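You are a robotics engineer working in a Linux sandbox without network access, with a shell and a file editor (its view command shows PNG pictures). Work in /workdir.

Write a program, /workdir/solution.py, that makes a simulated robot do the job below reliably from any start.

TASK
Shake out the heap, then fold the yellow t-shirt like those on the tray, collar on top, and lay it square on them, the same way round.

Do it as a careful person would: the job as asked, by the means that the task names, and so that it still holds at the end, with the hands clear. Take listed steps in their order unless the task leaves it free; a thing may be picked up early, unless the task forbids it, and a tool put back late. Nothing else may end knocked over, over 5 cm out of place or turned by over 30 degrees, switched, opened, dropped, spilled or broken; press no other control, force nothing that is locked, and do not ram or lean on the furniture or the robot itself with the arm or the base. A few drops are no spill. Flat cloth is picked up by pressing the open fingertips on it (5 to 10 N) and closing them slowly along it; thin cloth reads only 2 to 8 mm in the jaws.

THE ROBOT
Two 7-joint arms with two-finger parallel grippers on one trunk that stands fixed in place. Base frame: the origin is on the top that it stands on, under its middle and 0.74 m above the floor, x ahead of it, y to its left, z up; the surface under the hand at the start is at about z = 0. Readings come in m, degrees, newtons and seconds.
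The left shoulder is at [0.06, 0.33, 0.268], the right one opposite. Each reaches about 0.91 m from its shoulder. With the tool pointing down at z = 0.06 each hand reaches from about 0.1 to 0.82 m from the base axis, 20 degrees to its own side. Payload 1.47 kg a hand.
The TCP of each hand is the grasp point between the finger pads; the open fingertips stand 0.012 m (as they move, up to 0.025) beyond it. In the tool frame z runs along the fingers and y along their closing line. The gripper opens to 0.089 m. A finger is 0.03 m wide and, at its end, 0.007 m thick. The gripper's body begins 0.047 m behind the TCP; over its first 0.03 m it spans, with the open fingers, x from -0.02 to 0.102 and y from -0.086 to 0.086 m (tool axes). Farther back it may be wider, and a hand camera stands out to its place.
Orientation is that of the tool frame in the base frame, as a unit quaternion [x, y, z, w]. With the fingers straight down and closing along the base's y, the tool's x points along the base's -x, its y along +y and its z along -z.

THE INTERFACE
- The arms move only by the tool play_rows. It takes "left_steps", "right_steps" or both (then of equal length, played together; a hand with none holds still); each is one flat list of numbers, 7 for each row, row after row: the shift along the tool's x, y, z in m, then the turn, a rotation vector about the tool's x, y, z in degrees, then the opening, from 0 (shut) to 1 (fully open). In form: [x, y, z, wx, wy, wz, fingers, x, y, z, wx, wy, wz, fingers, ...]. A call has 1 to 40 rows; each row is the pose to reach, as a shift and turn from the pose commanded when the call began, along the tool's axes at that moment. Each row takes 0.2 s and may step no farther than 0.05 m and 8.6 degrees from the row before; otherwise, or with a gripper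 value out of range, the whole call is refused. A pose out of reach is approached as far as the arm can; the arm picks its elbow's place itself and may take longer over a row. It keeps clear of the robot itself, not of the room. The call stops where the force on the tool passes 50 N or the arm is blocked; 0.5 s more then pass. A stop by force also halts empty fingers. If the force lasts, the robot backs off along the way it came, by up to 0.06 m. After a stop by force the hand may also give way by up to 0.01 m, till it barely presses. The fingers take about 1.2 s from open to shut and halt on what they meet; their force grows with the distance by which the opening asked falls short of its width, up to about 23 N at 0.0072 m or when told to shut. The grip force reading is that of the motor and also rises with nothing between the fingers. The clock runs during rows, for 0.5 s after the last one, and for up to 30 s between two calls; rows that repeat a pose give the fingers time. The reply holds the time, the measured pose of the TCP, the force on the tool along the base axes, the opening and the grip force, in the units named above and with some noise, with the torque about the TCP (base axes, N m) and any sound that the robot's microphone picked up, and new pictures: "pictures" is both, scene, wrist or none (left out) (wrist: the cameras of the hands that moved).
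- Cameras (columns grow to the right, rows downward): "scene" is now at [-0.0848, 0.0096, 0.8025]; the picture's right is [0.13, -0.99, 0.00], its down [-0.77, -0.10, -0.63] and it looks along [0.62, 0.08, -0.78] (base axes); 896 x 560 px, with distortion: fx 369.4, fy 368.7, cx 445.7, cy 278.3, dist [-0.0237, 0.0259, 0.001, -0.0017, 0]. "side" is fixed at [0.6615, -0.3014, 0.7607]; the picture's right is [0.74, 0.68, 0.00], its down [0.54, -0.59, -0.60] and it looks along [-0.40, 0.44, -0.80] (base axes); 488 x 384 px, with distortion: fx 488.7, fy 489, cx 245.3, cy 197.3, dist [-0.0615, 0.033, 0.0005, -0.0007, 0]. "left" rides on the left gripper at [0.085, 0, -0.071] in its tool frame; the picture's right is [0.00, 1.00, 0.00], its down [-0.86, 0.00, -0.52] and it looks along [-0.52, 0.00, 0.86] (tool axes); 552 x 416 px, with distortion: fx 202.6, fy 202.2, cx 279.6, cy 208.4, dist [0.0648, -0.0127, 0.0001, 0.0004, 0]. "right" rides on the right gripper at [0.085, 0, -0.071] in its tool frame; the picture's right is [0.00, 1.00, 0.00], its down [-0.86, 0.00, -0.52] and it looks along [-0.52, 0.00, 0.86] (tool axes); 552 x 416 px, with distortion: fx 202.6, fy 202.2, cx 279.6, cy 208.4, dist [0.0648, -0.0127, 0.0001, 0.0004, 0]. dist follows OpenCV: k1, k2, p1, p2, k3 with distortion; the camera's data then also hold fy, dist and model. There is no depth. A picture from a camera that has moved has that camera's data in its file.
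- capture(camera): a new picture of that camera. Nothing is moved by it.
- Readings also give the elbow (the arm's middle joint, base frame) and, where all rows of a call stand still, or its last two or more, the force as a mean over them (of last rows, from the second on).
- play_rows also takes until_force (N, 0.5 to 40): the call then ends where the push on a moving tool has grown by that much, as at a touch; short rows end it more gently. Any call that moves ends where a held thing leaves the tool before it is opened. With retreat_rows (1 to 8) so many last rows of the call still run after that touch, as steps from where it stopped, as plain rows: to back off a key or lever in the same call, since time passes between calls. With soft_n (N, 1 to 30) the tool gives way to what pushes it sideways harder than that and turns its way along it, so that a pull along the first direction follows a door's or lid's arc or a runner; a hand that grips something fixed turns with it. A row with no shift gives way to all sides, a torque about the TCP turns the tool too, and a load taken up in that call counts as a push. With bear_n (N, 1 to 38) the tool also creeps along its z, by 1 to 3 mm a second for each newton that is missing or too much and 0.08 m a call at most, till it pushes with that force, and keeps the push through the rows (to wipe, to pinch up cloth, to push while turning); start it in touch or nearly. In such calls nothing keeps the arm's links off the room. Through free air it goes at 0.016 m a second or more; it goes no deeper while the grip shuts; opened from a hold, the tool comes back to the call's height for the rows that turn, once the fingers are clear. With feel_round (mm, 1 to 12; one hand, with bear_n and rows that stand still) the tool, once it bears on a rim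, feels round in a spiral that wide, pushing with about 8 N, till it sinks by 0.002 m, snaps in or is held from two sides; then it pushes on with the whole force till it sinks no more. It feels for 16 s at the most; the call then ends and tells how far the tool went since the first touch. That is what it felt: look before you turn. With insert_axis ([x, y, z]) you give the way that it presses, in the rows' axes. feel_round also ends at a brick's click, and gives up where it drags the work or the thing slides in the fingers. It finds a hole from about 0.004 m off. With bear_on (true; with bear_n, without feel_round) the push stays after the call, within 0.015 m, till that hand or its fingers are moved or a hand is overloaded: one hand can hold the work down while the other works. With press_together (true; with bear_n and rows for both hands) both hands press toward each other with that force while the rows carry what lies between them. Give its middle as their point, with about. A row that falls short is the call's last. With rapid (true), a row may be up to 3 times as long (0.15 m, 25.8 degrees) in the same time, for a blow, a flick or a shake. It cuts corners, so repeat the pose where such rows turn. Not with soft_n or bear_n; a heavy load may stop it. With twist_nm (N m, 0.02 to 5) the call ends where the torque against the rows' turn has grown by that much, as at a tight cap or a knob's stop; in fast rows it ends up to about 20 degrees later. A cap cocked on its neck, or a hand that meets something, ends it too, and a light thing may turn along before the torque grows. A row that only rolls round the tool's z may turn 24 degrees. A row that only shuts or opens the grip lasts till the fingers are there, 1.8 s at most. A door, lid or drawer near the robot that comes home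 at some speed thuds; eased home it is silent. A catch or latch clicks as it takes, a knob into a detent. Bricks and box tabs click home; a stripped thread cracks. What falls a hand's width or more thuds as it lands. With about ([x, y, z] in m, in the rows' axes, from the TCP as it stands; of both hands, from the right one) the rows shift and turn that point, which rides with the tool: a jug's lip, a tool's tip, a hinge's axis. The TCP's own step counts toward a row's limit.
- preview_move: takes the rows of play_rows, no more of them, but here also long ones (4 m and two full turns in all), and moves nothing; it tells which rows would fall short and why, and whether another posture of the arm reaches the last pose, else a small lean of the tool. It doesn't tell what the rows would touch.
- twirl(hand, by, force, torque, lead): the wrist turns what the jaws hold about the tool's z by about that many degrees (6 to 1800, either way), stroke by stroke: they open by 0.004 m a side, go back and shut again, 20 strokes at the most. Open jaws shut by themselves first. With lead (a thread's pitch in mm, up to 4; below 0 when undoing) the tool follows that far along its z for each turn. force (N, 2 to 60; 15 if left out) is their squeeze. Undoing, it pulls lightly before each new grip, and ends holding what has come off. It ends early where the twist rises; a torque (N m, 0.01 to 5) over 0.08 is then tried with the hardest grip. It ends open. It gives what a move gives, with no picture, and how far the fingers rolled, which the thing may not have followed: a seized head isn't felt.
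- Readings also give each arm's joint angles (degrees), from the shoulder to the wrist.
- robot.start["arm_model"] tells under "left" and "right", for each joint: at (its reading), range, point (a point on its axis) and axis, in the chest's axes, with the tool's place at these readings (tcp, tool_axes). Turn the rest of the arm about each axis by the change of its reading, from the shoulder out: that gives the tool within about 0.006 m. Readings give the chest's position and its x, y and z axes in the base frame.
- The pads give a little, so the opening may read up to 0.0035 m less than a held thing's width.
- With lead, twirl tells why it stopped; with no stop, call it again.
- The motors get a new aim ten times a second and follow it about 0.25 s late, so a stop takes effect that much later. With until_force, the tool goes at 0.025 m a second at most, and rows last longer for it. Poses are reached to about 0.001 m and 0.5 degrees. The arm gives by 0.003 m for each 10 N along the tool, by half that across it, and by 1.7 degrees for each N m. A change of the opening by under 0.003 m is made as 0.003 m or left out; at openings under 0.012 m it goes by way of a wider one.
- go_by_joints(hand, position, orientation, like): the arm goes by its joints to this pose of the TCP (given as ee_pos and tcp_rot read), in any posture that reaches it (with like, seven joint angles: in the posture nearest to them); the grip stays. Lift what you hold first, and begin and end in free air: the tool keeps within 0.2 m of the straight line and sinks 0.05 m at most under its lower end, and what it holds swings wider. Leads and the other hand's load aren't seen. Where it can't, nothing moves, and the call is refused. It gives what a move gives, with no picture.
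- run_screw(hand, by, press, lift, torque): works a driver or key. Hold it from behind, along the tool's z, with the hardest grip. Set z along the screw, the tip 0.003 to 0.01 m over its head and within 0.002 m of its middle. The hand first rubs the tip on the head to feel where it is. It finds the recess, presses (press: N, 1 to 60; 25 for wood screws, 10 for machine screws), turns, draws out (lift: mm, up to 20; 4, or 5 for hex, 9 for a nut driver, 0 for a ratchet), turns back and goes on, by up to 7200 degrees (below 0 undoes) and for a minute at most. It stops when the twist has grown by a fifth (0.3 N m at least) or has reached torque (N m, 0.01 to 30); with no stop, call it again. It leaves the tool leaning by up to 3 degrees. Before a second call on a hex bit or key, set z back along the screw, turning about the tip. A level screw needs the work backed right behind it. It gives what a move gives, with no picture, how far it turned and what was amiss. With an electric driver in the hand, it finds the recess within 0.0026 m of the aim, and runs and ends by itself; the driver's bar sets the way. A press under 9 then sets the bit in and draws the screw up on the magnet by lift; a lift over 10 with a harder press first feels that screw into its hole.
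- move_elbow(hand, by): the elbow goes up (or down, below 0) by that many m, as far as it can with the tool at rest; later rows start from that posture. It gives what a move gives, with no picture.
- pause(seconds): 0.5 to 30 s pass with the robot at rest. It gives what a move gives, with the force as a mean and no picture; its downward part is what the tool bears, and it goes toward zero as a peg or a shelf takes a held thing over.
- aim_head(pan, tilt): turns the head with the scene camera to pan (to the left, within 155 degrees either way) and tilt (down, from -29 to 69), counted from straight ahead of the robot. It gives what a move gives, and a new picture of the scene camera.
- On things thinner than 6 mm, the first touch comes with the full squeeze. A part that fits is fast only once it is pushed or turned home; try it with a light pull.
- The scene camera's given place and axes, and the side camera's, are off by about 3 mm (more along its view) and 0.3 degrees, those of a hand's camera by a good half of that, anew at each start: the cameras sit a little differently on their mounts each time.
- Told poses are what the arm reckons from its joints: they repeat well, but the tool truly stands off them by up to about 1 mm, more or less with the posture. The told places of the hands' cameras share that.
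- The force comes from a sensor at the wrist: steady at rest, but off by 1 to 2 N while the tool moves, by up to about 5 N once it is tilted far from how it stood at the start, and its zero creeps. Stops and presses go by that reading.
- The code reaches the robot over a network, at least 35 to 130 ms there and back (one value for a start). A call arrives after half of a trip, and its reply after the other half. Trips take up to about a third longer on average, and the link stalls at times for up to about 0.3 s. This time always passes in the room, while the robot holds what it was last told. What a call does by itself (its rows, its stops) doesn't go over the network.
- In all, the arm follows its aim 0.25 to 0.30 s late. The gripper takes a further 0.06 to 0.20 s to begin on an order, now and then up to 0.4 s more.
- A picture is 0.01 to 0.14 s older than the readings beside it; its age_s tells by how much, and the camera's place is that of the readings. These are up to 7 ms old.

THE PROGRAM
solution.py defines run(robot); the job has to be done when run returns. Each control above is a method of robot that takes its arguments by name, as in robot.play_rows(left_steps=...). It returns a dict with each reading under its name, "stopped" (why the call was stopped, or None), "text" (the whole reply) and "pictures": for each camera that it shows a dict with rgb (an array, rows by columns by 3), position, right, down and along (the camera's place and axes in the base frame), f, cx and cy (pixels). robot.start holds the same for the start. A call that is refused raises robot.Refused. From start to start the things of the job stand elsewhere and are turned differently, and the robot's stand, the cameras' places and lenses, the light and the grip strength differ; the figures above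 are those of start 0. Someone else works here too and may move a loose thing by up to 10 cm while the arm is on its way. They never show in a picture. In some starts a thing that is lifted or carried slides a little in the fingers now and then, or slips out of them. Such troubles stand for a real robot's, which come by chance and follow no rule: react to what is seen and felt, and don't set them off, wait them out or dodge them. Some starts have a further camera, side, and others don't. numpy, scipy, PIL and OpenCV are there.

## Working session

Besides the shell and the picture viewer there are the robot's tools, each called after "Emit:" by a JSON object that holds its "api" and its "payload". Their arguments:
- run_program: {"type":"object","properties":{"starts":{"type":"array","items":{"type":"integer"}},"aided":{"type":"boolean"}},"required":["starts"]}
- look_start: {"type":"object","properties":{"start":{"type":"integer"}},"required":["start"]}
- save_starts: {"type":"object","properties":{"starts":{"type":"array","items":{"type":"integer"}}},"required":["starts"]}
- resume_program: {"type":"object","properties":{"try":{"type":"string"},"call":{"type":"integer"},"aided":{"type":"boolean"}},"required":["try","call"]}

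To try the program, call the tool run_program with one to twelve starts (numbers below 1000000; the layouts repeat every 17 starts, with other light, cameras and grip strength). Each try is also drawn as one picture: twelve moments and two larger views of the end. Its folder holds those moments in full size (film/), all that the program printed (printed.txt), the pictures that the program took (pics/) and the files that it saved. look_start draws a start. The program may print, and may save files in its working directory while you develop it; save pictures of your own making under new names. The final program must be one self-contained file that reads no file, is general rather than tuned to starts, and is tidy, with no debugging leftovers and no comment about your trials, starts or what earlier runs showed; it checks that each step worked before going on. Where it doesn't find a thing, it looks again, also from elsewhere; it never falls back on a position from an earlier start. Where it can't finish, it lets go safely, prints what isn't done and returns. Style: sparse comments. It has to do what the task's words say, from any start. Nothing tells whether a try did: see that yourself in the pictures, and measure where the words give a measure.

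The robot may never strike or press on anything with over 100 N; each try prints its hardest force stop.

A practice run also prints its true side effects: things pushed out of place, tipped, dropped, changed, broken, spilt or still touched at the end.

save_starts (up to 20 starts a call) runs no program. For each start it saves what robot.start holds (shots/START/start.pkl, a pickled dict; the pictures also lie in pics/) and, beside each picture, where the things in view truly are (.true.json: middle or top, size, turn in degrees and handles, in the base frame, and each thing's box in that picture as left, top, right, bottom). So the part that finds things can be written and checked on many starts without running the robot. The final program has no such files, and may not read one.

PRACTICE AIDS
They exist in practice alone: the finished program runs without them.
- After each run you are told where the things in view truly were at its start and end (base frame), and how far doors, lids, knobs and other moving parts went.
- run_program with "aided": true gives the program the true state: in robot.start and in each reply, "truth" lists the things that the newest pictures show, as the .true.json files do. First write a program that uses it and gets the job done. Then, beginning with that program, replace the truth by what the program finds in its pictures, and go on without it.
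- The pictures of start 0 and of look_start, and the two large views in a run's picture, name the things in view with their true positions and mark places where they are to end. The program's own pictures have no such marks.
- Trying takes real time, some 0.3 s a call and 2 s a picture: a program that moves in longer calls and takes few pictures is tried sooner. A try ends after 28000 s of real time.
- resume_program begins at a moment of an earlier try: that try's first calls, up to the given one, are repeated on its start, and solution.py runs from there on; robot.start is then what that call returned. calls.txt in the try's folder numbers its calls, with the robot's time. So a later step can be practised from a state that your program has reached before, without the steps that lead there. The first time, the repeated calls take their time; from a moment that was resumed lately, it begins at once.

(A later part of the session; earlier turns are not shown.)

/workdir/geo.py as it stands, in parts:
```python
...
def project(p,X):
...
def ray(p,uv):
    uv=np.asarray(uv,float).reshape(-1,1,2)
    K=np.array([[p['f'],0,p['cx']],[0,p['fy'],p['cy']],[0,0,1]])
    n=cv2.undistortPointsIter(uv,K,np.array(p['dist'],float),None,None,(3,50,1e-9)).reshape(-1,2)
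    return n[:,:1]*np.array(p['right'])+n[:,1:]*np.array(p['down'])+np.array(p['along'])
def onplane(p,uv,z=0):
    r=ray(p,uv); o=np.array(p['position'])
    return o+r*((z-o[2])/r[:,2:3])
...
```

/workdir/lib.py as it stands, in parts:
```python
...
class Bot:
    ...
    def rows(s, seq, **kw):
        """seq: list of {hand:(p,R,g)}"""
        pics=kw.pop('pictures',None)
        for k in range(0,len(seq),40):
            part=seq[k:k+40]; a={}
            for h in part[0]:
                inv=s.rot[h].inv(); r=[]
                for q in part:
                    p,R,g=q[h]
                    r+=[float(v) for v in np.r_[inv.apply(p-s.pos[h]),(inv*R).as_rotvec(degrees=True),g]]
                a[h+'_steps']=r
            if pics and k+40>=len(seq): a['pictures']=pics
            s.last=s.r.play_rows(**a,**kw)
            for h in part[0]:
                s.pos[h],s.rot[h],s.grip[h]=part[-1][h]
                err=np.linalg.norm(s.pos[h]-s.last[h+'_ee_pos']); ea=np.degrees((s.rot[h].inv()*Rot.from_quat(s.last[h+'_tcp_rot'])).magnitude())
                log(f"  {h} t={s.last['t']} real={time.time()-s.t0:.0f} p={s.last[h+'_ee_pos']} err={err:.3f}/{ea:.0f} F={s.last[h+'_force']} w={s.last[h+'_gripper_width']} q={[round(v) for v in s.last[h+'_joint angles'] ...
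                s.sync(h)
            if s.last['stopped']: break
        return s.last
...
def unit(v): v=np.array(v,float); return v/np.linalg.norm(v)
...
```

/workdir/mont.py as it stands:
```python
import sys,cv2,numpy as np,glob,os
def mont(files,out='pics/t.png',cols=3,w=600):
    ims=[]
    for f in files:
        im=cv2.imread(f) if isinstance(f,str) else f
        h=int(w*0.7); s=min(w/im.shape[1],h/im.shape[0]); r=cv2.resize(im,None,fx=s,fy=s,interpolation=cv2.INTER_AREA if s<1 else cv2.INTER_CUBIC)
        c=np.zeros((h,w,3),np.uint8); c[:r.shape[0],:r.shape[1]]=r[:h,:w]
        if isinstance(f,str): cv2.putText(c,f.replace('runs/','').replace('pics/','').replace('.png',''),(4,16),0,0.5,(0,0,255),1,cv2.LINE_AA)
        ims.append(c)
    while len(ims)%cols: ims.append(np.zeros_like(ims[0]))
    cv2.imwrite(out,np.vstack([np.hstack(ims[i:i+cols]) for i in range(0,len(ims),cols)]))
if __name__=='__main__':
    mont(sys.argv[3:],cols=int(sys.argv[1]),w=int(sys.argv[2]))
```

View /workdir/pics/t.png

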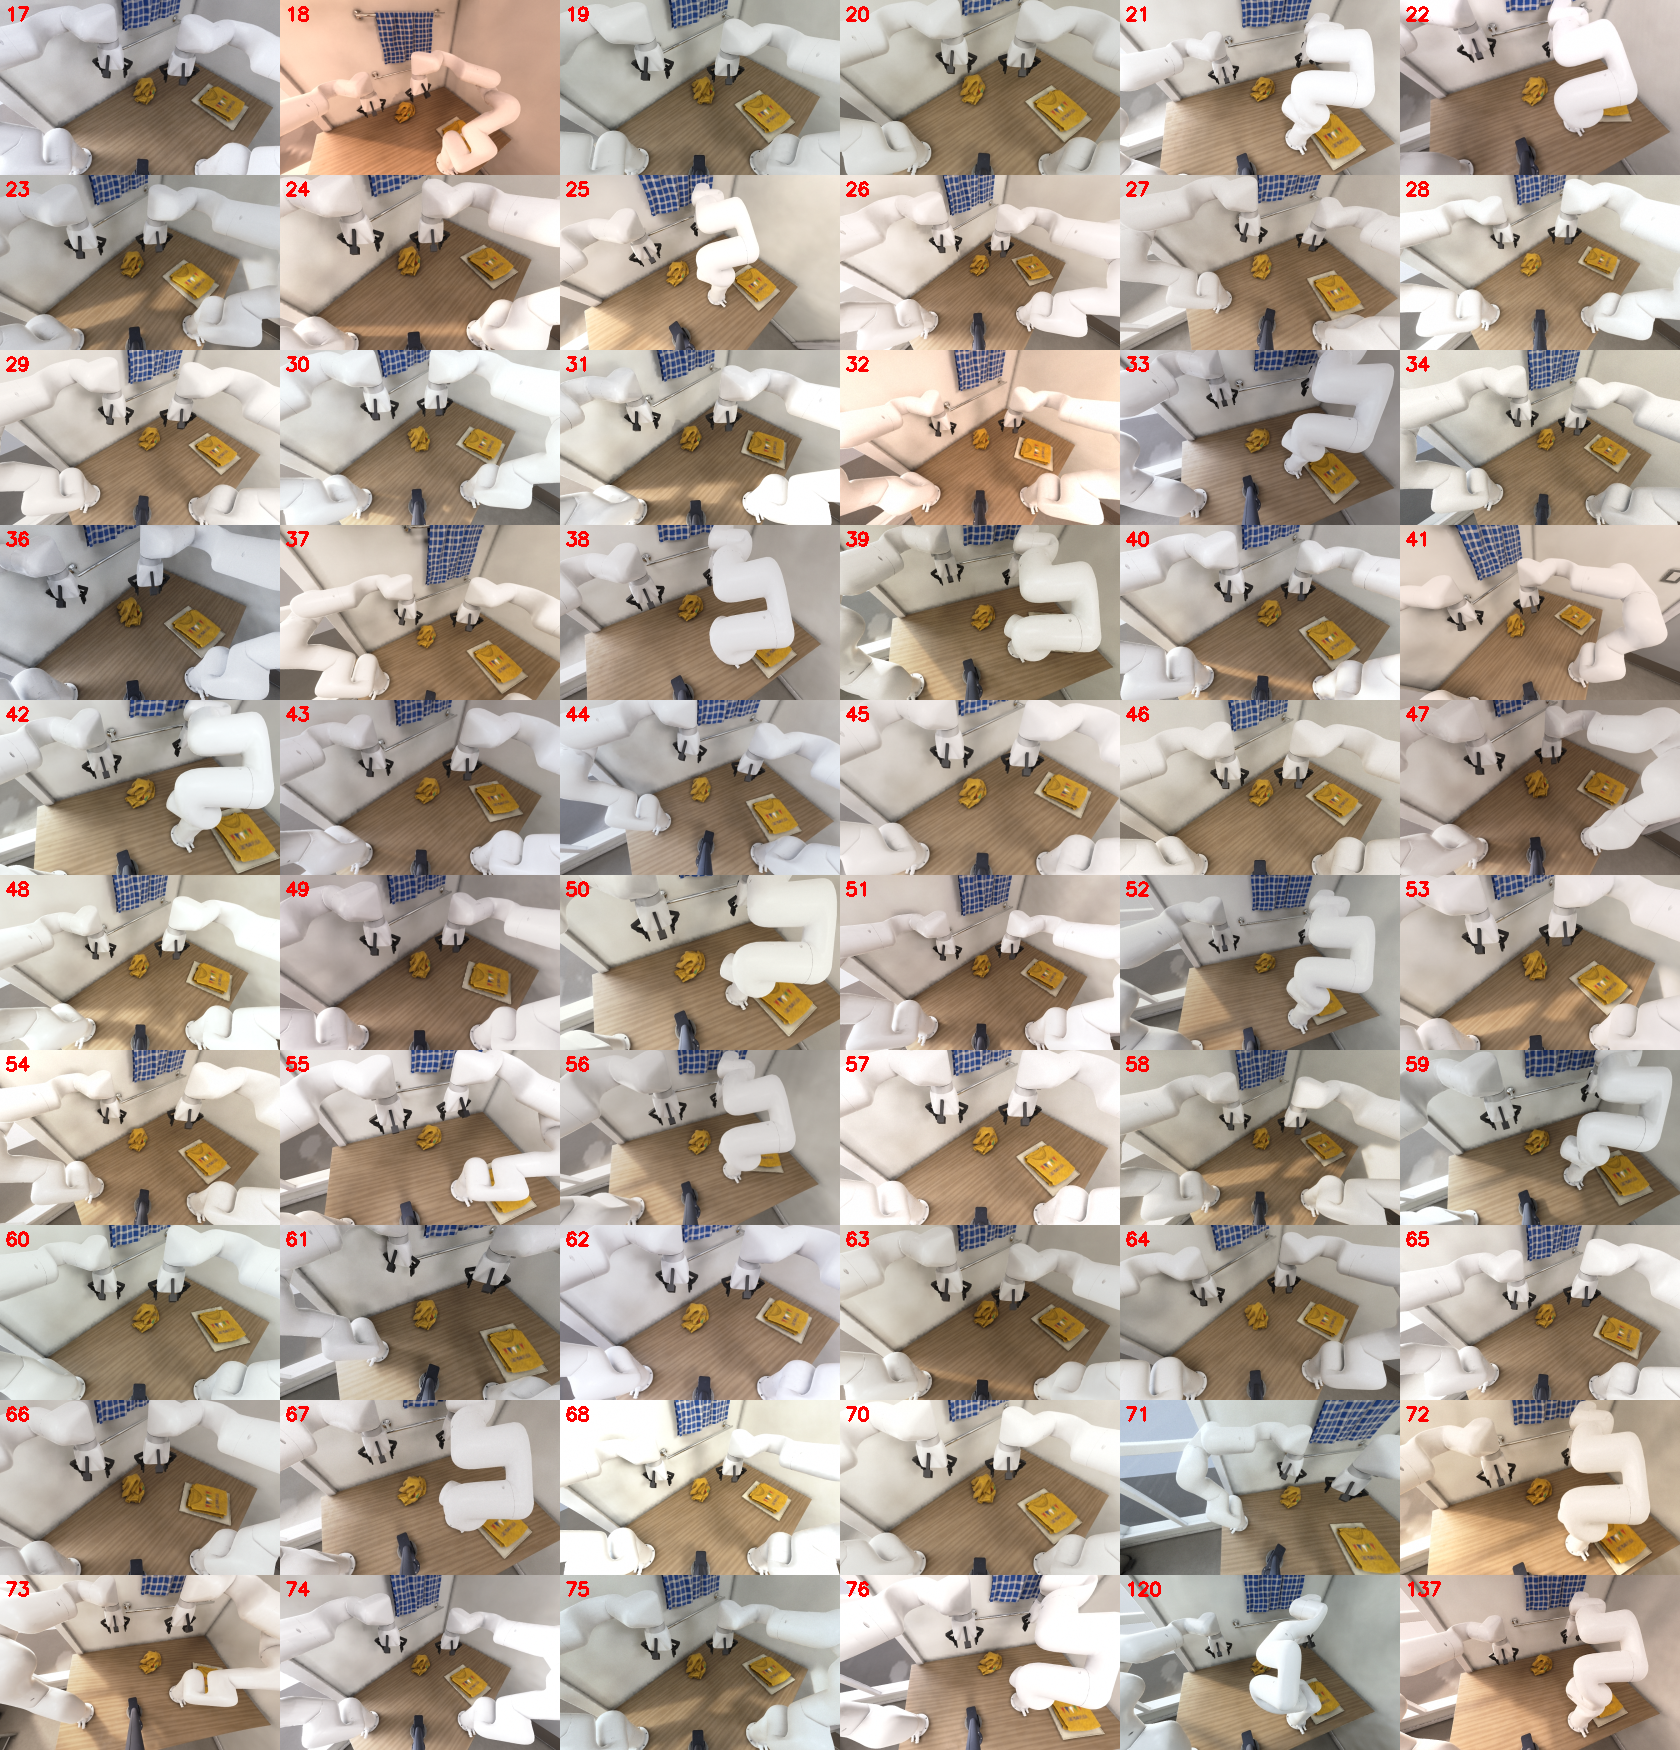

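```bash
cd /workdir; cat > room.py <<'E'
import numpy as np,cv2
from geo import *
def warmth(rgb):
    f=cv2.GaussianBlur(rgb.astype(np.float32),(0,0),1.2)+4
    return np.log(f[...,0]/f[...,2])
def sample(p,img,X):
    uv=project(p,X).astype(np.float32)
    return cv2.remap(img,uv[...,0],uv[...,1],cv2.INTER_LINEAR,borderValue=np.nan)
def edge_scores(p,w,angle):
    a=np.radians(angle); n=np.array([np.cos(a),np.sin(a),0]); t=np.array([-n[1],n[0],0])
    ds=np.arange(0.0,1.2,0.004); ts=np.arange(-1.1,1.1,0.01)
    s=sample(p,w,ds[:,None,None]*n+ts[None,:,None]*t)
    step=np.minimum(s[:-6]-s[6:],np.minimum(s[2:-4]-s[4:-2],0.15)*2)
    sc=np.nan_to_num(np.clip(step,-0.1,0.3)).sum(1)*0.01
    return ds[3:-3],sc
def find_table(p):
    w=warmth(p['rgb'])
    def best(a):
        d,s=edge_scores(p,w,a); k=np.argmax(s*(d>0.25)); return s[k],d[k]
    a=max(np.arange(-60,91,1.5),key=lambda a:best(a)[0])
    a=max(a+np.arange(-1.5,1.6,0.25),key=lambda a:best(a)[0])
    out=[]
    for k in range(4):
        d,s=edge_scores(p,w,a-90*k); j=np.argmax(s*(d>0.05)); out.append((round(d[j],3),round(s[j],2)))
    return a,out
if __name__=='__main__':
    import os
    for L in range(17):
        for i in sorted(int(s) for s in os.listdir('shots')):
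            if i%17==L:
                d=pickle.load(open(f'shots/{i}/start.pkl','rb')); a,o=find_table(d['pictures']['scene'])
                print(i,a,*[f'{x:.3f}/{s:.2f}' for x,s in o],end=' | ')
        print()
E
time python3 room.py
```

```text
0 45.0 0.532/0.30 0.964/0.16 0.264/0.12 0.172/0.04 | 17 45.0 0.536/0.25 0.972/0.19 0.264/0.12 0.172/0.04 | 34 44.75 0.536/0.25 0.984/0.19 0.272/0.13 0.168/0.04 | 51 45.0 0.524/0.28 0.964/0.20 0.272/0.12 0.172/0.04 | 68 45.25 0.528/0.30 0.976/0.19 0.276/0.13 0.168/0.04 | 
1 0.0 0.736/0.29 0.880/0.19 0.068/0.09 0.416/0.05 | 18 -0.5 0.732/0.30 0.868/0.18 0.064/0.05 0.412/0.02 | 52 0.25 0.732/0.36 0.880/0.11 0.068/0.18 0.420/0.11 | 120 0.25 0.728/0.19 0.876/0.22 0.068/0.18 0.416/0.08 | 137 0.25 0.724/0.36 0.884/0.13 0.072/0.16 0.412/0.06 | 
2 44.5 0.528/0.26 0.968/0.20 0.268/0.13 0.192/0.03 | 19 45.5 0.536/0.26 0.976/0.21 0.268/0.13 0.176/0.04 | 36 44.75 0.540/0.25 0.976/0.21 0.268/0.12 0.188/0.02 | 53 45.25 0.524/0.26 0.968/0.18 0.272/0.12 0.184/0.03 | 70 45.0 0.532/0.24 0.976/0.22 0.264/0.12 0.184/0.03 | 
3 45.25 0.536/0.30 0.972/0.17 0.268/0.14 0.172/0.04 | 20 45.0 0.528/0.23 0.972/0.20 0.268/0.09 0.176/0.03 | 37 45.5 0.524/0.26 0.996/0.19 0.284/0.09 0.152/0.04 | 54 45.5 0.536/0.27 0.972/0.16 0.264/0.12 0.172/0.04 | 71 46.0 0.532/0.26 0.984/0.07 0.088/0.03 0.324/0.05 | 
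4 0.25 0.624/0.21 0.872/0.23 0.172/0.12 0.416/0.04 | 21 0.0 0.632/0.36 0.868/0.11 0.164/0.12 0.428/0.06 | 38 0.75 0.624/0.27 0.872/0.06 0.172/0.17 0.416/0.05 | 55 0.0 0.640/0.36 0.884/0.16 0.160/0.08 0.416/0.11 | 72 0.25 0.628/0.30 0.872/0.09 0.168/0.10 0.360/0.01 | 
5 0.25 0.576/0.36 0.828/0.19 0.220/0.17 0.268/0.02 | 22 -0.25 0.572/0.26 0.812/0.11 0.220/0.15 0.476/0.08 | 39 0.25 0.572/0.30 0.836/0.07 0.232/0.14 0.460/0.02 | 56 0.5 0.572/0.29 0.816/0.11 0.220/0.17 0.472/0.03 | 73 0.25 0.584/0.36 0.828/0.18 0.216/0.19 0.476/0.06 | 
6 45.25 0.528/0.28 0.976/0.16 0.268/0.12 0.124/0.02 | 23 44.5 0.532/0.25 0.968/0.20 0.256/0.11 0.180/0.03 | 40 45.0 0.524/0.26 0.964/0.19 0.272/0.11 0.168/0.04 | 57 44.5 0.528/0.27 0.976/0.17 0.268/0.12 0.176/0.03 | 74 44.75 0.532/0.33 0.960/0.15 0.260/0.14 0.172/0.04 | 
7 44.75 0.536/0.27 0.980/0.17 0.268/0.12 0.180/0.03 | 24 45.5 0.540/0.24 0.976/0.22 0.272/0.13 0.188/0.03 | 41 44.75 0.532/0.24 0.980/0.19 0.268/0.15 0.180/0.02 | 58 45.5 0.536/0.34 0.980/0.14 0.264/0.13 0.172/0.04 | 75 45.5 0.524/0.26 0.964/0.21 0.272/0.12 0.180/0.04 | 
8 0.5 0.524/0.33 0.324/0.06 0.176/0.05 0.416/0.07 | 25 0.25 0.532/0.36 0.876/0.13 0.272/0.17 0.420/0.03 | 42 0.0 0.520/0.37 0.876/0.07 0.180/0.06 0.420/0.04 | 59 0.75 0.524/0.35 0.864/0.09 0.272/0.10 0.416/0.04 | 76 0.5 0.532/0.32 0.876/0.07 0.176/0.05 0.428/0.06 | 
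9 45.0 0.520/0.26 0.972/0.17 0.280/0.13 0.172/0.03 | 26 45.25 0.528/0.30 0.972/0.18 0.272/0.15 0.172/0.04 | 43 45.25 0.528/0.34 0.964/0.14 0.264/0.12 0.132/0.02 | 60 44.75 0.528/0.26 0.960/0.20 0.272/0.13 0.140/0.02 | 
10 -45.0 0.872/0.22 0.268/0.05 0.428/0.05 0.524/0.22 | 27 44.75 0.524/0.25 0.872/0.18 0.272/0.09 0.172/0.04 | 44 45.0 0.540/0.25 0.864/0.19 0.264/0.09 0.168/0.05 | 61 45.0 0.528/0.25 0.856/0.14 0.168/0.05 0.172/0.04 | 
11 44.75 0.540/0.25 0.976/0.21 0.264/0.12 0.180/0.03 | 28 44.75 0.524/0.25 0.964/0.18 0.268/0.14 0.172/0.04 | 45 45.0 0.528/0.27 0.964/0.18 0.264/0.12 0.176/0.03 | 62 45.0 0.528/0.27 0.984/0.18 0.268/0.11 0.176/0.03 | 
12 45.25 0.528/0.32 0.984/0.16 0.276/0.13 0.180/0.01 | 29 45.0 0.528/0.27 0.964/0.17 0.264/0.12 0.172/0.04 | 46 45.0 0.528/0.31 0.968/0.18 0.272/0.12 0.196/0.02 | 63 45.5 0.528/0.25 0.980/0.20 0.276/0.12 0.164/0.04 | 
13 45.0 0.540/0.35 0.972/0.17 0.264/0.12 0.176/0.04 | 30 45.0 0.536/0.26 0.992/0.19 0.268/0.14 0.164/0.04 | 47 45.0 0.524/0.25 0.956/0.23 0.272/0.13 0.184/0.04 | 64 45.5 0.524/0.32 0.968/0.16 0.276/0.14 0.172/0.04 | 
14 44.75 0.524/0.34 0.968/0.17 0.272/0.12 0.168/0.04 | 31 45.25 0.536/0.31 0.968/0.18 0.264/0.12 0.136/0.02 | 48 45.5 0.528/0.30 0.980/0.17 0.276/0.12 0.176/0.03 | 65 44.5 0.532/0.27 0.960/0.16 0.256/0.12 0.176/0.03 | 
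15 44.75 0.528/0.24 0.952/0.22 0.256/0.12 0.180/0.03 | 32 45.5 0.532/0.35 0.976/0.17 0.268/0.13 0.176/0.02 | 49 45.5 0.532/0.30 0.980/0.18 0.268/0.13 0.160/0.04 | 66 45.0 0.536/0.24 0.984/0.22 0.268/0.13 0.168/0.03 | 
16 0.5 0.516/0.31 0.864/0.11 0.276/0.10 0.276/0.02 | 33 -0.25 0.528/0.36 0.876/0.11 0.268/0.16 0.424/0.03 | 50 -0.5 0.528/0.33 0.868/0.07 0.264/0.09 0.428/0.03 | 67 0.75 0.524/0.26 0.864/0.06 0.272/0.11 0.416/0.04 | 
real	0m24.239s
user	0m23.949s
sys	0m0.187s
```

```bash
cd /workdir; python3 - <<'E'
from lib import *
np.set_printoptions(precision=3,suppress=True)
def hit(p,uv,n,d):
    r=ray(p,uv)[0]; o=p['position']; return o+r*(d-o@n)/(r@n)
p=pickle.load(open('shots/16/start.pkl','rb'))['pictures']['scene']; n=np.array([1.,0,0])
print('mount',hit(p,np.array([581,160])/1.5,n,0.525))
for off in (0.05,0.06,0.07,0.08): print(off,hit(p,np.array([592,194])/1.5,n,0.525-off),hit(p,np.array([960,126])/1.5,n,0.525-off))
print('frame',onplane(p,np.array([[352,437],[325,445]])/1.5))
p=pickle.load(open('shots/12/start.pkl','rb'))['pictures']['scene']; n=unit([1,1,0]); u=unit([1,-1,0])
q=hit(p,np.array([612,1068-840])/1.5,n,0.53); print(q,q@u)
q=hit(p,np.array([650,1072-840])/1.5,n,0.53-0.07); print(q,q@u)
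# the post seen from the side cameras
ims=[]
for s in (0,3,4,7,10,13):
    p=pickle.load(open(f'shots/{s}/start.pkl','rb'))['pictures']['side']; ims.append(p['rgb'][:,:,::-1])
import mont; mont.mont(ims,cols=3,w=500)
E
```

```text
mount [ 0.525 -0.107  0.391]
0.05 [ 0.475 -0.107  0.38 ] [ 0.475 -0.593  0.377]
0.06 [ 0.465 -0.106  0.387] [ 0.465 -0.583  0.384]
0.07 [ 0.455 -0.104  0.394] [ 0.455 -0.573  0.392]
0.08 [ 0.445 -0.103  0.402] [ 0.445 -0.563  0.399]
frame [[0.507 0.324 0.   ]
 [0.504 0.365 0.   ]]
[ 0.915 -0.166  0.399] 0.764580583611012
[ 0.885 -0.234  0.396] 0.7911208310443397
```

View /workdir/pics/t.png

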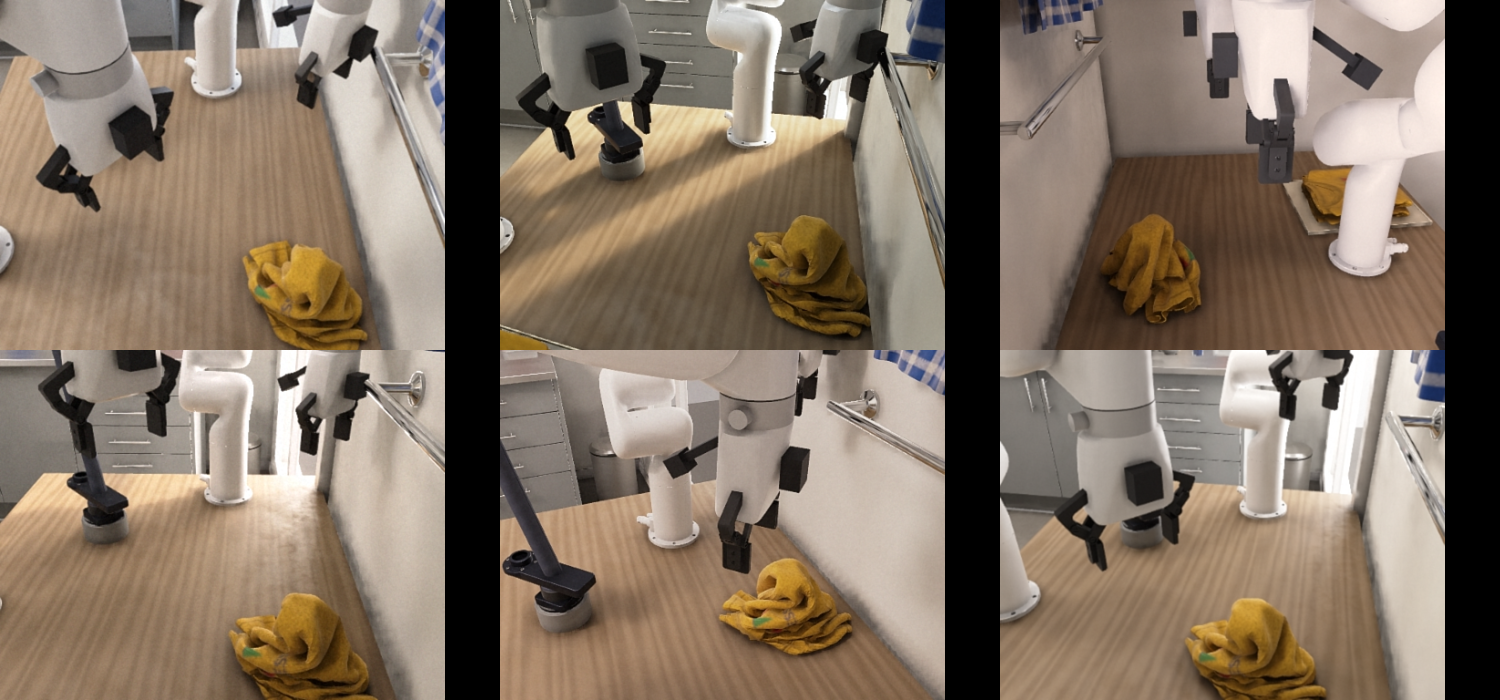

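```bash
cd /workdir; ls; ls runs; cat lib.py; cat geo.py kin.py room.py mont.py; cat solution.py
```

```text
__pycache__
geo.py
kin.py
lib.py
mont.py
pics
room.py
runs
shots
solution.py
start0
002_start0
003_start0
003_start1
003_start10
003_start16
004_start1
004_start103
004_start120
004_start137
004_start154
004_start171
004_start18
004_start188
004_start35
004_start52
004_start69
004_start86
005_start1
005_start103
005_start120
005_start18
005_start35
005_start52
005_start69
005_start86
import time, os
import numpy as np, cv2
from scipy.spatial.transform import Rotation as Rot, Slerp
from geo import *
H=('left','right')
def down(yaw=0.0, tilt=0.0):
    """camera toward -x at yaw 0; tilt>0 points the fingers toward +x (camera below)"""
    return Rot.from_euler('z', yaw, degrees=True) * Rot.from_euler('y', -tilt, degrees=True) * Rot.from_quat([0, 1, 0, 0])

LOG=[]
def log(*a):
    with open('log.txt','a') as f: print(*a,file=f)
def startno(): return int(os.getcwd().split('start')[-1].split('_')[0])
class Bot:
    def __init__(s, robot):
        s.r = robot
        s.last = robot.start
        s.pos, s.rot, s.grip = {}, {}, {}
        for h in H:
            s.sync(h)
            w=s.last[h + '_gripper_width']
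            s.grip[h] = float(np.clip(w / 0.0887, 0, 1)) if s.last[h+'_gripper_force']<10 else 0.
        s.t0=time.time()
    def sync(s, h):
        s.pos[h] = np.array(s.last[h + '_ee_pos'], float)
        s.rot[h] = Rot.from_quat(s.last[h + '_tcp_rot'])
    def rows(s, seq, **kw):
        """seq: list of {hand:(p,R,g)}"""
        pics=kw.pop('pictures',None)
        for k in range(0,len(seq),40):
            part=seq[k:k+40]; a={}
            for h in part[0]:
                inv=s.rot[h].inv(); r=[]
                for q in part:
                    p,R,g=q[h]
                    r+=[float(v) for v in np.r_[inv.apply(p-s.pos[h]),(inv*R).as_rotvec(degrees=True),g]]
                a[h+'_steps']=r
            if pics and k+40>=len(seq): a['pictures']=pics
            s.last=s.r.play_rows(**a,**kw)
            for h in part[0]:
                s.pos[h],s.rot[h],s.grip[h]=part[-1][h]
                err=np.linalg.norm(s.pos[h]-s.last[h+'_ee_pos']); ea=np.degrees((s.rot[h].inv()*Rot.from_quat(s.last[h+'_tcp_rot'])).magnitude())
                log(f"  {h} t={s.last['t']} real={time.time()-s.t0:.0f} p={s.last[h+'_ee_pos']} err={err:.3f}/{ea:.0f} F={s.last[h+'_force']} w={s.last[h+'_gripper_width']} q={[round(v) for v in s.last[h+'_joint angles']]} {s.last['stopped'] or ''}")
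                s.sync(h)
            if s.last['stopped']: break
        return s.last
    def go(s, *ways, step=0.045, hold=0, turn=8, **kw):
        """each way: {hand: dict(p=,r=,g=)} with optional 'step','hold'"""
        hands=[h for h in H if any(h in w for w in ways)]
        cur={h:(s.pos[h],s.rot[h],s.grip[h]) for h in hands}
        seq=[]
        for w in ways:
            tg={}
            n=w.get('n',1)
            for h in hands:
                d=w.get(h,{})
                tg[h]=(np.array(d.get('p',cur[h][0]),float),d.get('r',cur[h][1]),d.get('g',cur[h][2]))
                n=max(n,np.ceil(np.linalg.norm(tg[h][0]-cur[h][0])/w.get('step',step)-1e-9),np.ceil(np.degrees((cur[h][1].inv()*tg[h][1]).magnitude())/turn-1e-9))
            n=int(n)
            for i in list(range(1,n+1))+[n]*w.get('hold',0):
                f=i/n
                seq.append({h:(cur[h][0]+f*(tg[h][0]-cur[h][0]),cur[h][1]*Rot.from_rotvec(f*(cur[h][1].inv()*tg[h][1]).as_rotvec()),
                   cur[h][2]+f*(tg[h][2]-cur[h][2]) if w.get('ramp') else tg[h][2]) for h in hands})
            cur=tg
        seq+=[seq[-1]]*hold
        return s.rows(seq,**kw)
    def move(s,h,p=None,r=None,g=None,**kw):
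        d={k:v for k,v in dict(p=p,r=r,g=g).items() if v is not None}
        return s.go({h:d},**kw)
    def shirt(s,rep=None):
        for t in (rep or s.last).get('truth') or []:
            if t['name']=='yellow t-shirt':
                log('   truth',t['own_corners'],'neck',t['neck'],'open',t['lies_open'],'top',t['top_z'])
                return t

BASE={'left':np.array([0.06,0.33]),'right':np.array([0.06,-0.33])}
def azim(h,p):
    d=np.array(p[:2])-BASE[h]; return np.degrees(np.arctan2(d[1],d[0]))
def tool(az,tilt=0,roll=0):
    return Rot.from_euler('z',az,degrees=True)*Rot.from_euler('y',-tilt,degrees=True)*Rot.from_quat([1,0,0,0])*Rot.from_euler('z',roll,degrees=True)
def rad(h,p,tilt=0,roll=0): return tool(azim(h,p),tilt,roll)
def ik(h,p,R):
    """elbow-up posture, tool in the arm's vertical plane"""
    p=np.array(p,float); az=azim(h,p); e=np.array([np.cos(np.radians(az)),np.sin(np.radians(az)),0])
    M=R.as_matrix(); z=M[:,2]; tilt=np.arctan2(z@e,-z[2])
    r=np.hypot(*(p[:2]-BASE[h]))
    wr=r-0.247*np.sin(tilt)-0.076*np.cos(tilt); wz=p[2]+0.247*np.cos(tilt)-0.076*np.sin(tilt)-0.268
    a,b=np.hypot(0.293,0.0525),np.hypot(0.3425,0.0775); d=min(np.hypot(wr,wz),a+b-1e-3)
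    al=np.arccos((a*a+d*d-b*b)/(2*a*d)); be=np.arccos((a*a+b*b-d*d)/(2*a*b))
    up=np.arctan2(wr,wz)-al
    q2=up-np.arctan2(0.0525,0.293); fo=up+np.pi-be
    q4=fo+np.arctan2(0.0775,0.3425)-q2
    q6=np.pi-tilt-q2-q4
    rel=(tool(az,np.degrees(tilt)).inv()*R).as_rotvec(degrees=True)[2]
    sg=1 if h=='right' else -1
    return [sg*az,np.degrees(q2),0,np.degrees(q4),0,np.degrees(q6),sg*rel]
def jump(b,h,p,R):
    q=[float(v) for v in ik(h,p,R)]
    b.last=b.r.go_by_joints(hand=h,position=[float(v) for v in p],orientation=[float(v) for v in R.as_quat()],like=q)
    b.sync(h); log('  jump',h,np.round(q),b.last[h+'_joint angles'],b.last['t'],b.last['stopped'])

RES=0.002; X1,Y1,X0,Y0=0.9,0.5,-0.1,-0.6
def yellow(rgb):
    f=cv2.GaussianBlur(rgb.astype(np.float32),(0,0),0.8); r,g,bl=f[...,0],f[...,1],f[...,2]
    return ((g-bl)>0.5*(g+8))&(r>g*0.95)&(g>0.45*r)
def px2xy(rc): 
    rc=np.asarray(rc,float); return np.stack([X1-rc[...,0]*RES,Y1-rc[...,1]*RES],-1)
def look(b,name,near,z=0.005):
    p=b.r.capture(camera='scene'); b.last['truth']=p.get('truth'); b.shirt(p); p=p['pictures']['scene']
    o=ortho(p,X0,X1,Y0,Y1,RES,z); m=yellow(o).astype(np.uint8)
    m=cv2.morphologyEx(m,cv2.MORPH_OPEN,np.ones((3,3)))
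    n,l,st,c=cv2.connectedComponentsWithStats(m)
    ks=[k for k in range(1,n) if st[k,4]>1500]
    k=min(ks,key=lambda k:np.linalg.norm(px2xy(c[k][::-1])-near))
    cv2.imwrite(name+'.png',o[:,:,::-1])
    return px2xy(np.argwhere(l==k))

PARK={'left':[0.25,0.28,0.35],'right':[0.3,-0.36,0.35]}
def park(h): return dict(p=PARK[h],r=rad(h,PARK[h]),g=1)
def near_roll(h,p,close_dir):
    a=(close_dir-90-azim(h,p)+90)%180-90
    return tool(azim(h,p)+a)
def unit(v): v=np.array(v,float); return v/np.linalg.norm(v)
def ang(v): return np.degrees(np.arctan2(v[1],v[0]))
def pinch2(b,T,w=0.5,n=7,z0=0.034,pics=None):
    b.go({h:dict(p=[p[0],p[1],0.13],r=near_roll(h,p,cd),g=w) for h,(p,cd) in T.items()},{h:dict(p=[p[0],p[1],z0]) for h,(p,cd) in T.items()})
    b.go({**{h:{} for h in T},'n':3},{**{h:dict(g=0) for h in T},'n':2,'ramp':True},bear_n=n,**({'pictures':pics} if pics else {}))
def both(c,d,z,yaw=0,**kw):
    e=np.array([-np.sin(np.radians(yaw)),np.cos(np.radians(yaw))])*d/2
    return {'left':dict(p=[*(c+e),z]),'right':dict(p=[*(c-e),z]),**kw}
import numpy as np,cv2,pickle,json
def project(p,X):
    X=np.asarray(X,float)
    d=X-np.array(p['position'])
    z=d@np.array(p['along']); zz=np.maximum(z,1e-3)
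    x=d@np.array(p['right'])/zz; y=d@np.array(p['down'])/zz
    k1,k2,p1,p2,k3=p['dist']
    r2=x*x+y*y; r2c=np.minimum(r2,3.5)
    s=1+k1*r2c+k2*r2c**2+k3*r2c**3
    u=x*s+2*p1*x*y+p2*(r2+2*x*x); v=y*s+p1*(r2+2*y*y)+2*p2*x*y
    u=np.where((z>0.01)&(r2<3.5),u*p['f']+p['cx'],-1e4); v=v*p['fy']+p['cy']
    return np.stack([u,v],-1)
def ortho(p,x0=-0.5,x1=1.1,y0=-1.1,y1=0.7,res=0.003,z=0.0):
    xs=np.arange(x1,x0,-res); ys=np.arange(y1,y0,-res)
    X,Y=np.meshgrid(xs,ys,indexing='ij')
    uv=project(p,np.stack([X,Y,np.full_like(X,z)],-1)).astype(np.float32)
    return cv2.remap(p['rgb'],uv[...,0],uv[...,1],cv2.INTER_CUBIC)
def ray(p,uv):
    uv=np.asarray(uv,float).reshape(-1,1,2)
    K=np.array([[p['f'],0,p['cx']],[0,p['fy'],p['cy']],[0,0,1]])
    n=cv2.undistortPointsIter(uv,K,np.array(p['dist'],float),None,None,(3,50,1e-9)).reshape(-1,2)
    return n[:,:1]*np.array(p['right'])+n[:,1:]*np.array(p['down'])+np.array(p['along'])
def onplane(p,uv,z=0):
    r=ray(p,uv); o=np.array(p['position'])
    return o+r*((z-o[2])/r[:,2:3])
def loadpic(path):
    p=json.load(open(path.replace('.png','.json')))
    p['rgb']=cv2.imread(path)[:,:,::-1].copy()
    return p
import numpy as np,pickle
from scipy.spatial.transform import Rotation as Rot
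def rodr(a,t):
    K=np.array([[0,-a[2],a[1]],[a[2],0,-a[0]],[-a[1],a[0],0]])
    return np.eye(3)+np.sin(t)*K+(1-np.cos(t))*K@K
class Arm:
    def __init__(s,m,chest=(0,0,0.268)):
        s.q0=np.array(m['at']); s.rng=np.array(m['range']); s.P=np.array(m['point'])+chest; s.A=np.array(m['axis']); s.A/=np.linalg.norm(s.A,axis=1)[:,None]
        s.tcp=np.array(m['tcp'])+chest; s.R=Rot.from_matrix(np.array(m['tool_axes']).T).as_matrix()
    def fk(s,q):
        R=np.eye(3); t=np.zeros(3); P=[];A=[]
        for i in range(7):
            P.append(R@s.P[i]+t); A.append(R@s.A[i])
            r=rodr(s.A[i],np.radians(q[i]-s.q0[i]))
            t=R@(s.P[i]-r@s.P[i])+t; R=R@r
        return R@s.tcp+t,R@s.R,np.array(P),np.array(A)
if __name__=='__main__':
    np.set_printoptions(precision=4,suppress=True)
    d=pickle.load(open('shots/0/start.pkl','rb'))
    for h in ('left','right'):
        a=Arm(d['arm_model'][h])
        for q in ([0]*7,[0,0,0,90,0,90,0],[0,20,0,120,0,50,0]):
            print(h,q,*a.fk(q),sep='\n')
import numpy as np,cv2
from geo import *
def warmth(rgb):
    f=cv2.GaussianBlur(rgb.astype(np.float32),(0,0),1.2)+4
    return np.log(f[...,0]/f[...,2])
def sample(p,img,X):
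    uv=project(p,X).astype(np.float32)
    return cv2.remap(img,uv[...,0],uv[...,1],cv2.INTER_LINEAR,borderValue=np.nan)
def edge_scores(p,w,angle):
    a=np.radians(angle); n=np.array([np.cos(a),np.sin(a),0]); t=np.array([-n[1],n[0],0])
    ds=np.arange(0.0,1.2,0.004); ts=np.arange(-1.1,1.1,0.01)
    s=sample(p,w,ds[:,None,None]*n+ts[None,:,None]*t)
    step=np.minimum(s[:-6]-s[6:],np.minimum(s[2:-4]-s[4:-2],0.15)*2)
    sc=np.nan_to_num(np.clip(step,-0.1,0.3)).sum(1)*0.01
    return ds[3:-3],sc
def find_table(p):
    w=warmth(p['rgb'])
    def best(a):
        d,s=edge_scores(p,w,a); k=np.argmax(s*(d>0.25)); return s[k],d[k]
    a=max(np.arange(-60,91,1.5),key=lambda a:best(a)[0])
    a=max(a+np.arange(-1.5,1.6,0.25),key=lambda a:best(a)[0])
    out=[]
    for k in range(4):
        d,s=edge_scores(p,w,a-90*k); j=np.argmax(s*(d>0.05)); out.append((round(d[j],3),round(s[j],2)))
    return a,out
if __name__=='__main__':
    import os
    for L in range(17):
        for i in sorted(int(s) for s in os.listdir('shots')):
            if i%17==L:
                d=pickle.load(open(f'shots/{i}/start.pkl','rb')); a,o=find_table(d['pictures']['scene'])
                print(i,a,*[f'{x:.3f}/{s:.2f}' for x,s in o],end=' | ')
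        print()
import sys,cv2,numpy as np,glob,os
def mont(files,out='pics/t.png',cols=3,w=600):
    ims=[]
    for f in files:
        im=cv2.imread(f) if isinstance(f,str) else f
        h=int(w*0.7); s=min(w/im.shape[1],h/im.shape[0]); r=cv2.resize(im,None,fx=s,fy=s,interpolation=cv2.INTER_AREA if s<1 else cv2.INTER_CUBIC)
        c=np.zeros((h,w,3),np.uint8); c[:r.shape[0],:r.shape[1]]=r[:h,:w]
        if isinstance(f,str): cv2.putText(c,f.replace('runs/','').replace('pics/','').replace('.png',''),(4,16),0,0.5,(0,0,255),1,cv2.LINE_AA)
        ims.append(c)
    while len(ims)%cols: ims.append(np.zeros_like(ims[0]))
    cv2.imwrite(out,np.vstack([np.hstack(ims[i:i+cols]) for i in range(0,len(ims),cols)]))
if __name__=='__main__':
    mont(sys.argv[3:],cols=int(sys.argv[1]),w=int(sys.argv[2]))
import sys; sys.path.insert(0,'/workdir')
from lib import *
def shake2(b,c,d,z,kind):
    w=[]
    for i in range(3):
        if kind==0: w+=[both(c,d,z-0.13,step=0.14),both(c,d,z,step=0.14)]
        else: w+=[both(c+[0.07,0],d,z,step=0.145),both(c-[0.07,0],d,z,step=0.145)]
    w+=[both(c,d,z,step=0.145)]
    b.go(*w,rapid=True,hold=3,pictures='scene'); b.shirt()
def lay2(b,x0,x1,d,L):
    b.go(both(np.array([x0,0]),d,L+0.06),both(np.array([x0+0.25*(x1-x0),0]),d,L-0.04),both(np.array([x1,0]),d,0.04),step=0.04)
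    b.go({h:dict(g=0.6) for h in H})
    b.go({h:dict(p=b.pos[h]+[0,0,0.1]) for h in H},{h:park(h) for h in H})
def run(robot):
    b=Bot(robot); t=b.shirt(); k=startno()//17
    c=np.array(t['centre'])
    for h in H: jump(b,h,PARK[h],rad(h,PARK[h]))
    robot.aim_head(pan=0,tilt=60)
    h='right'
    b.go({h:dict(p=[c[0]-0.02,c[1],0.18],r=near_roll(h,c,45))},{h:dict(p=[c[0]-0.02,c[1],0.085])})
    b.move(h,g=0)
    W=np.array([0.4,0.25]); E=np.array([0.4,-0.12]); U=np.array([0.36,0.0])
    b.go({h:dict(p=b.pos[h]+[0,0,0.2])},{h:dict(p=[*U,0.5],r=rad(h,U))},{h:dict(p=[0.4,0.15,0.4],r=rad(h,W))},{h:dict(p=[0.4,0.02,0.17])},{h:dict(p=[0.4,-0.2,0.05],r=rad(h,E))})
    b.move(h,g=1)
    b.go({h:dict(p=b.pos[h]+[0,0,0.15])},{h:park(h)})
    P=look(b,'o0',np.array([0.4,0])); t=b.shirt(); m=P.mean(0)
    cs=np.array(t['own_corners'])[:,:2]
    pair=sorted([cs[2],cs[3]],key=lambda p:-p[1])
    w=[0.35,0.6][k%2]; off=[0,90][(k//2)%2]
    pinch2(b,{h:(p-0.015*unit(p-m),ang(p-m)+off) for h,p in zip(H,pair)},w=w,pics='both')
    b.go({h:dict(p=b.pos[h]+[0,0,0.15]) for h in H},both(U,0.46,0.52))
    shake2(b,U,0.46,0.52,(k//4)%2)
    lay2(b,0.62,0.2,0.46,0.4)
    P=look(b,'o1',np.array([0.4,0])); t=b.shirt(); m=P.mean(0)
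    cs=np.array(t['own_corners'])[:,:2]; nk=np.array(t['neck'][:2])
    if k%3==0:
        pair=sorted([cs[0],cs[1]],key=lambda p:-p[1]); d=0.29; L=0.45
        T={h:(p-0.02*unit(p-m),ang(p-m)+off) for h,p in zip(H,pair)}
    else:
        pair=sorted([cs[2],cs[3]],key=lambda p:-p[1]); L=0.45
        T={}
        for h,p in zip(H,pair):
            y=nk[1]+0.125*np.sign(p[1]-nk[1]); Q=P[abs(P[:,1]-y)<0.005]
            T[h]=(np.array([Q[:,0].min()+0.012,y]),off)
        d=0.25
    pinch2(b,T,w=w,pics='both')
    b.go({h:dict(p=b.pos[h]+[0,0,0.15]) for h in H},both(U,d,0.55))
    shake2(b,U,d,0.55,(k//4)%2)
    lay2(b,0.14,0.62,d,L)
    P=look(b,'o2',np.array([0.4,0]))
```

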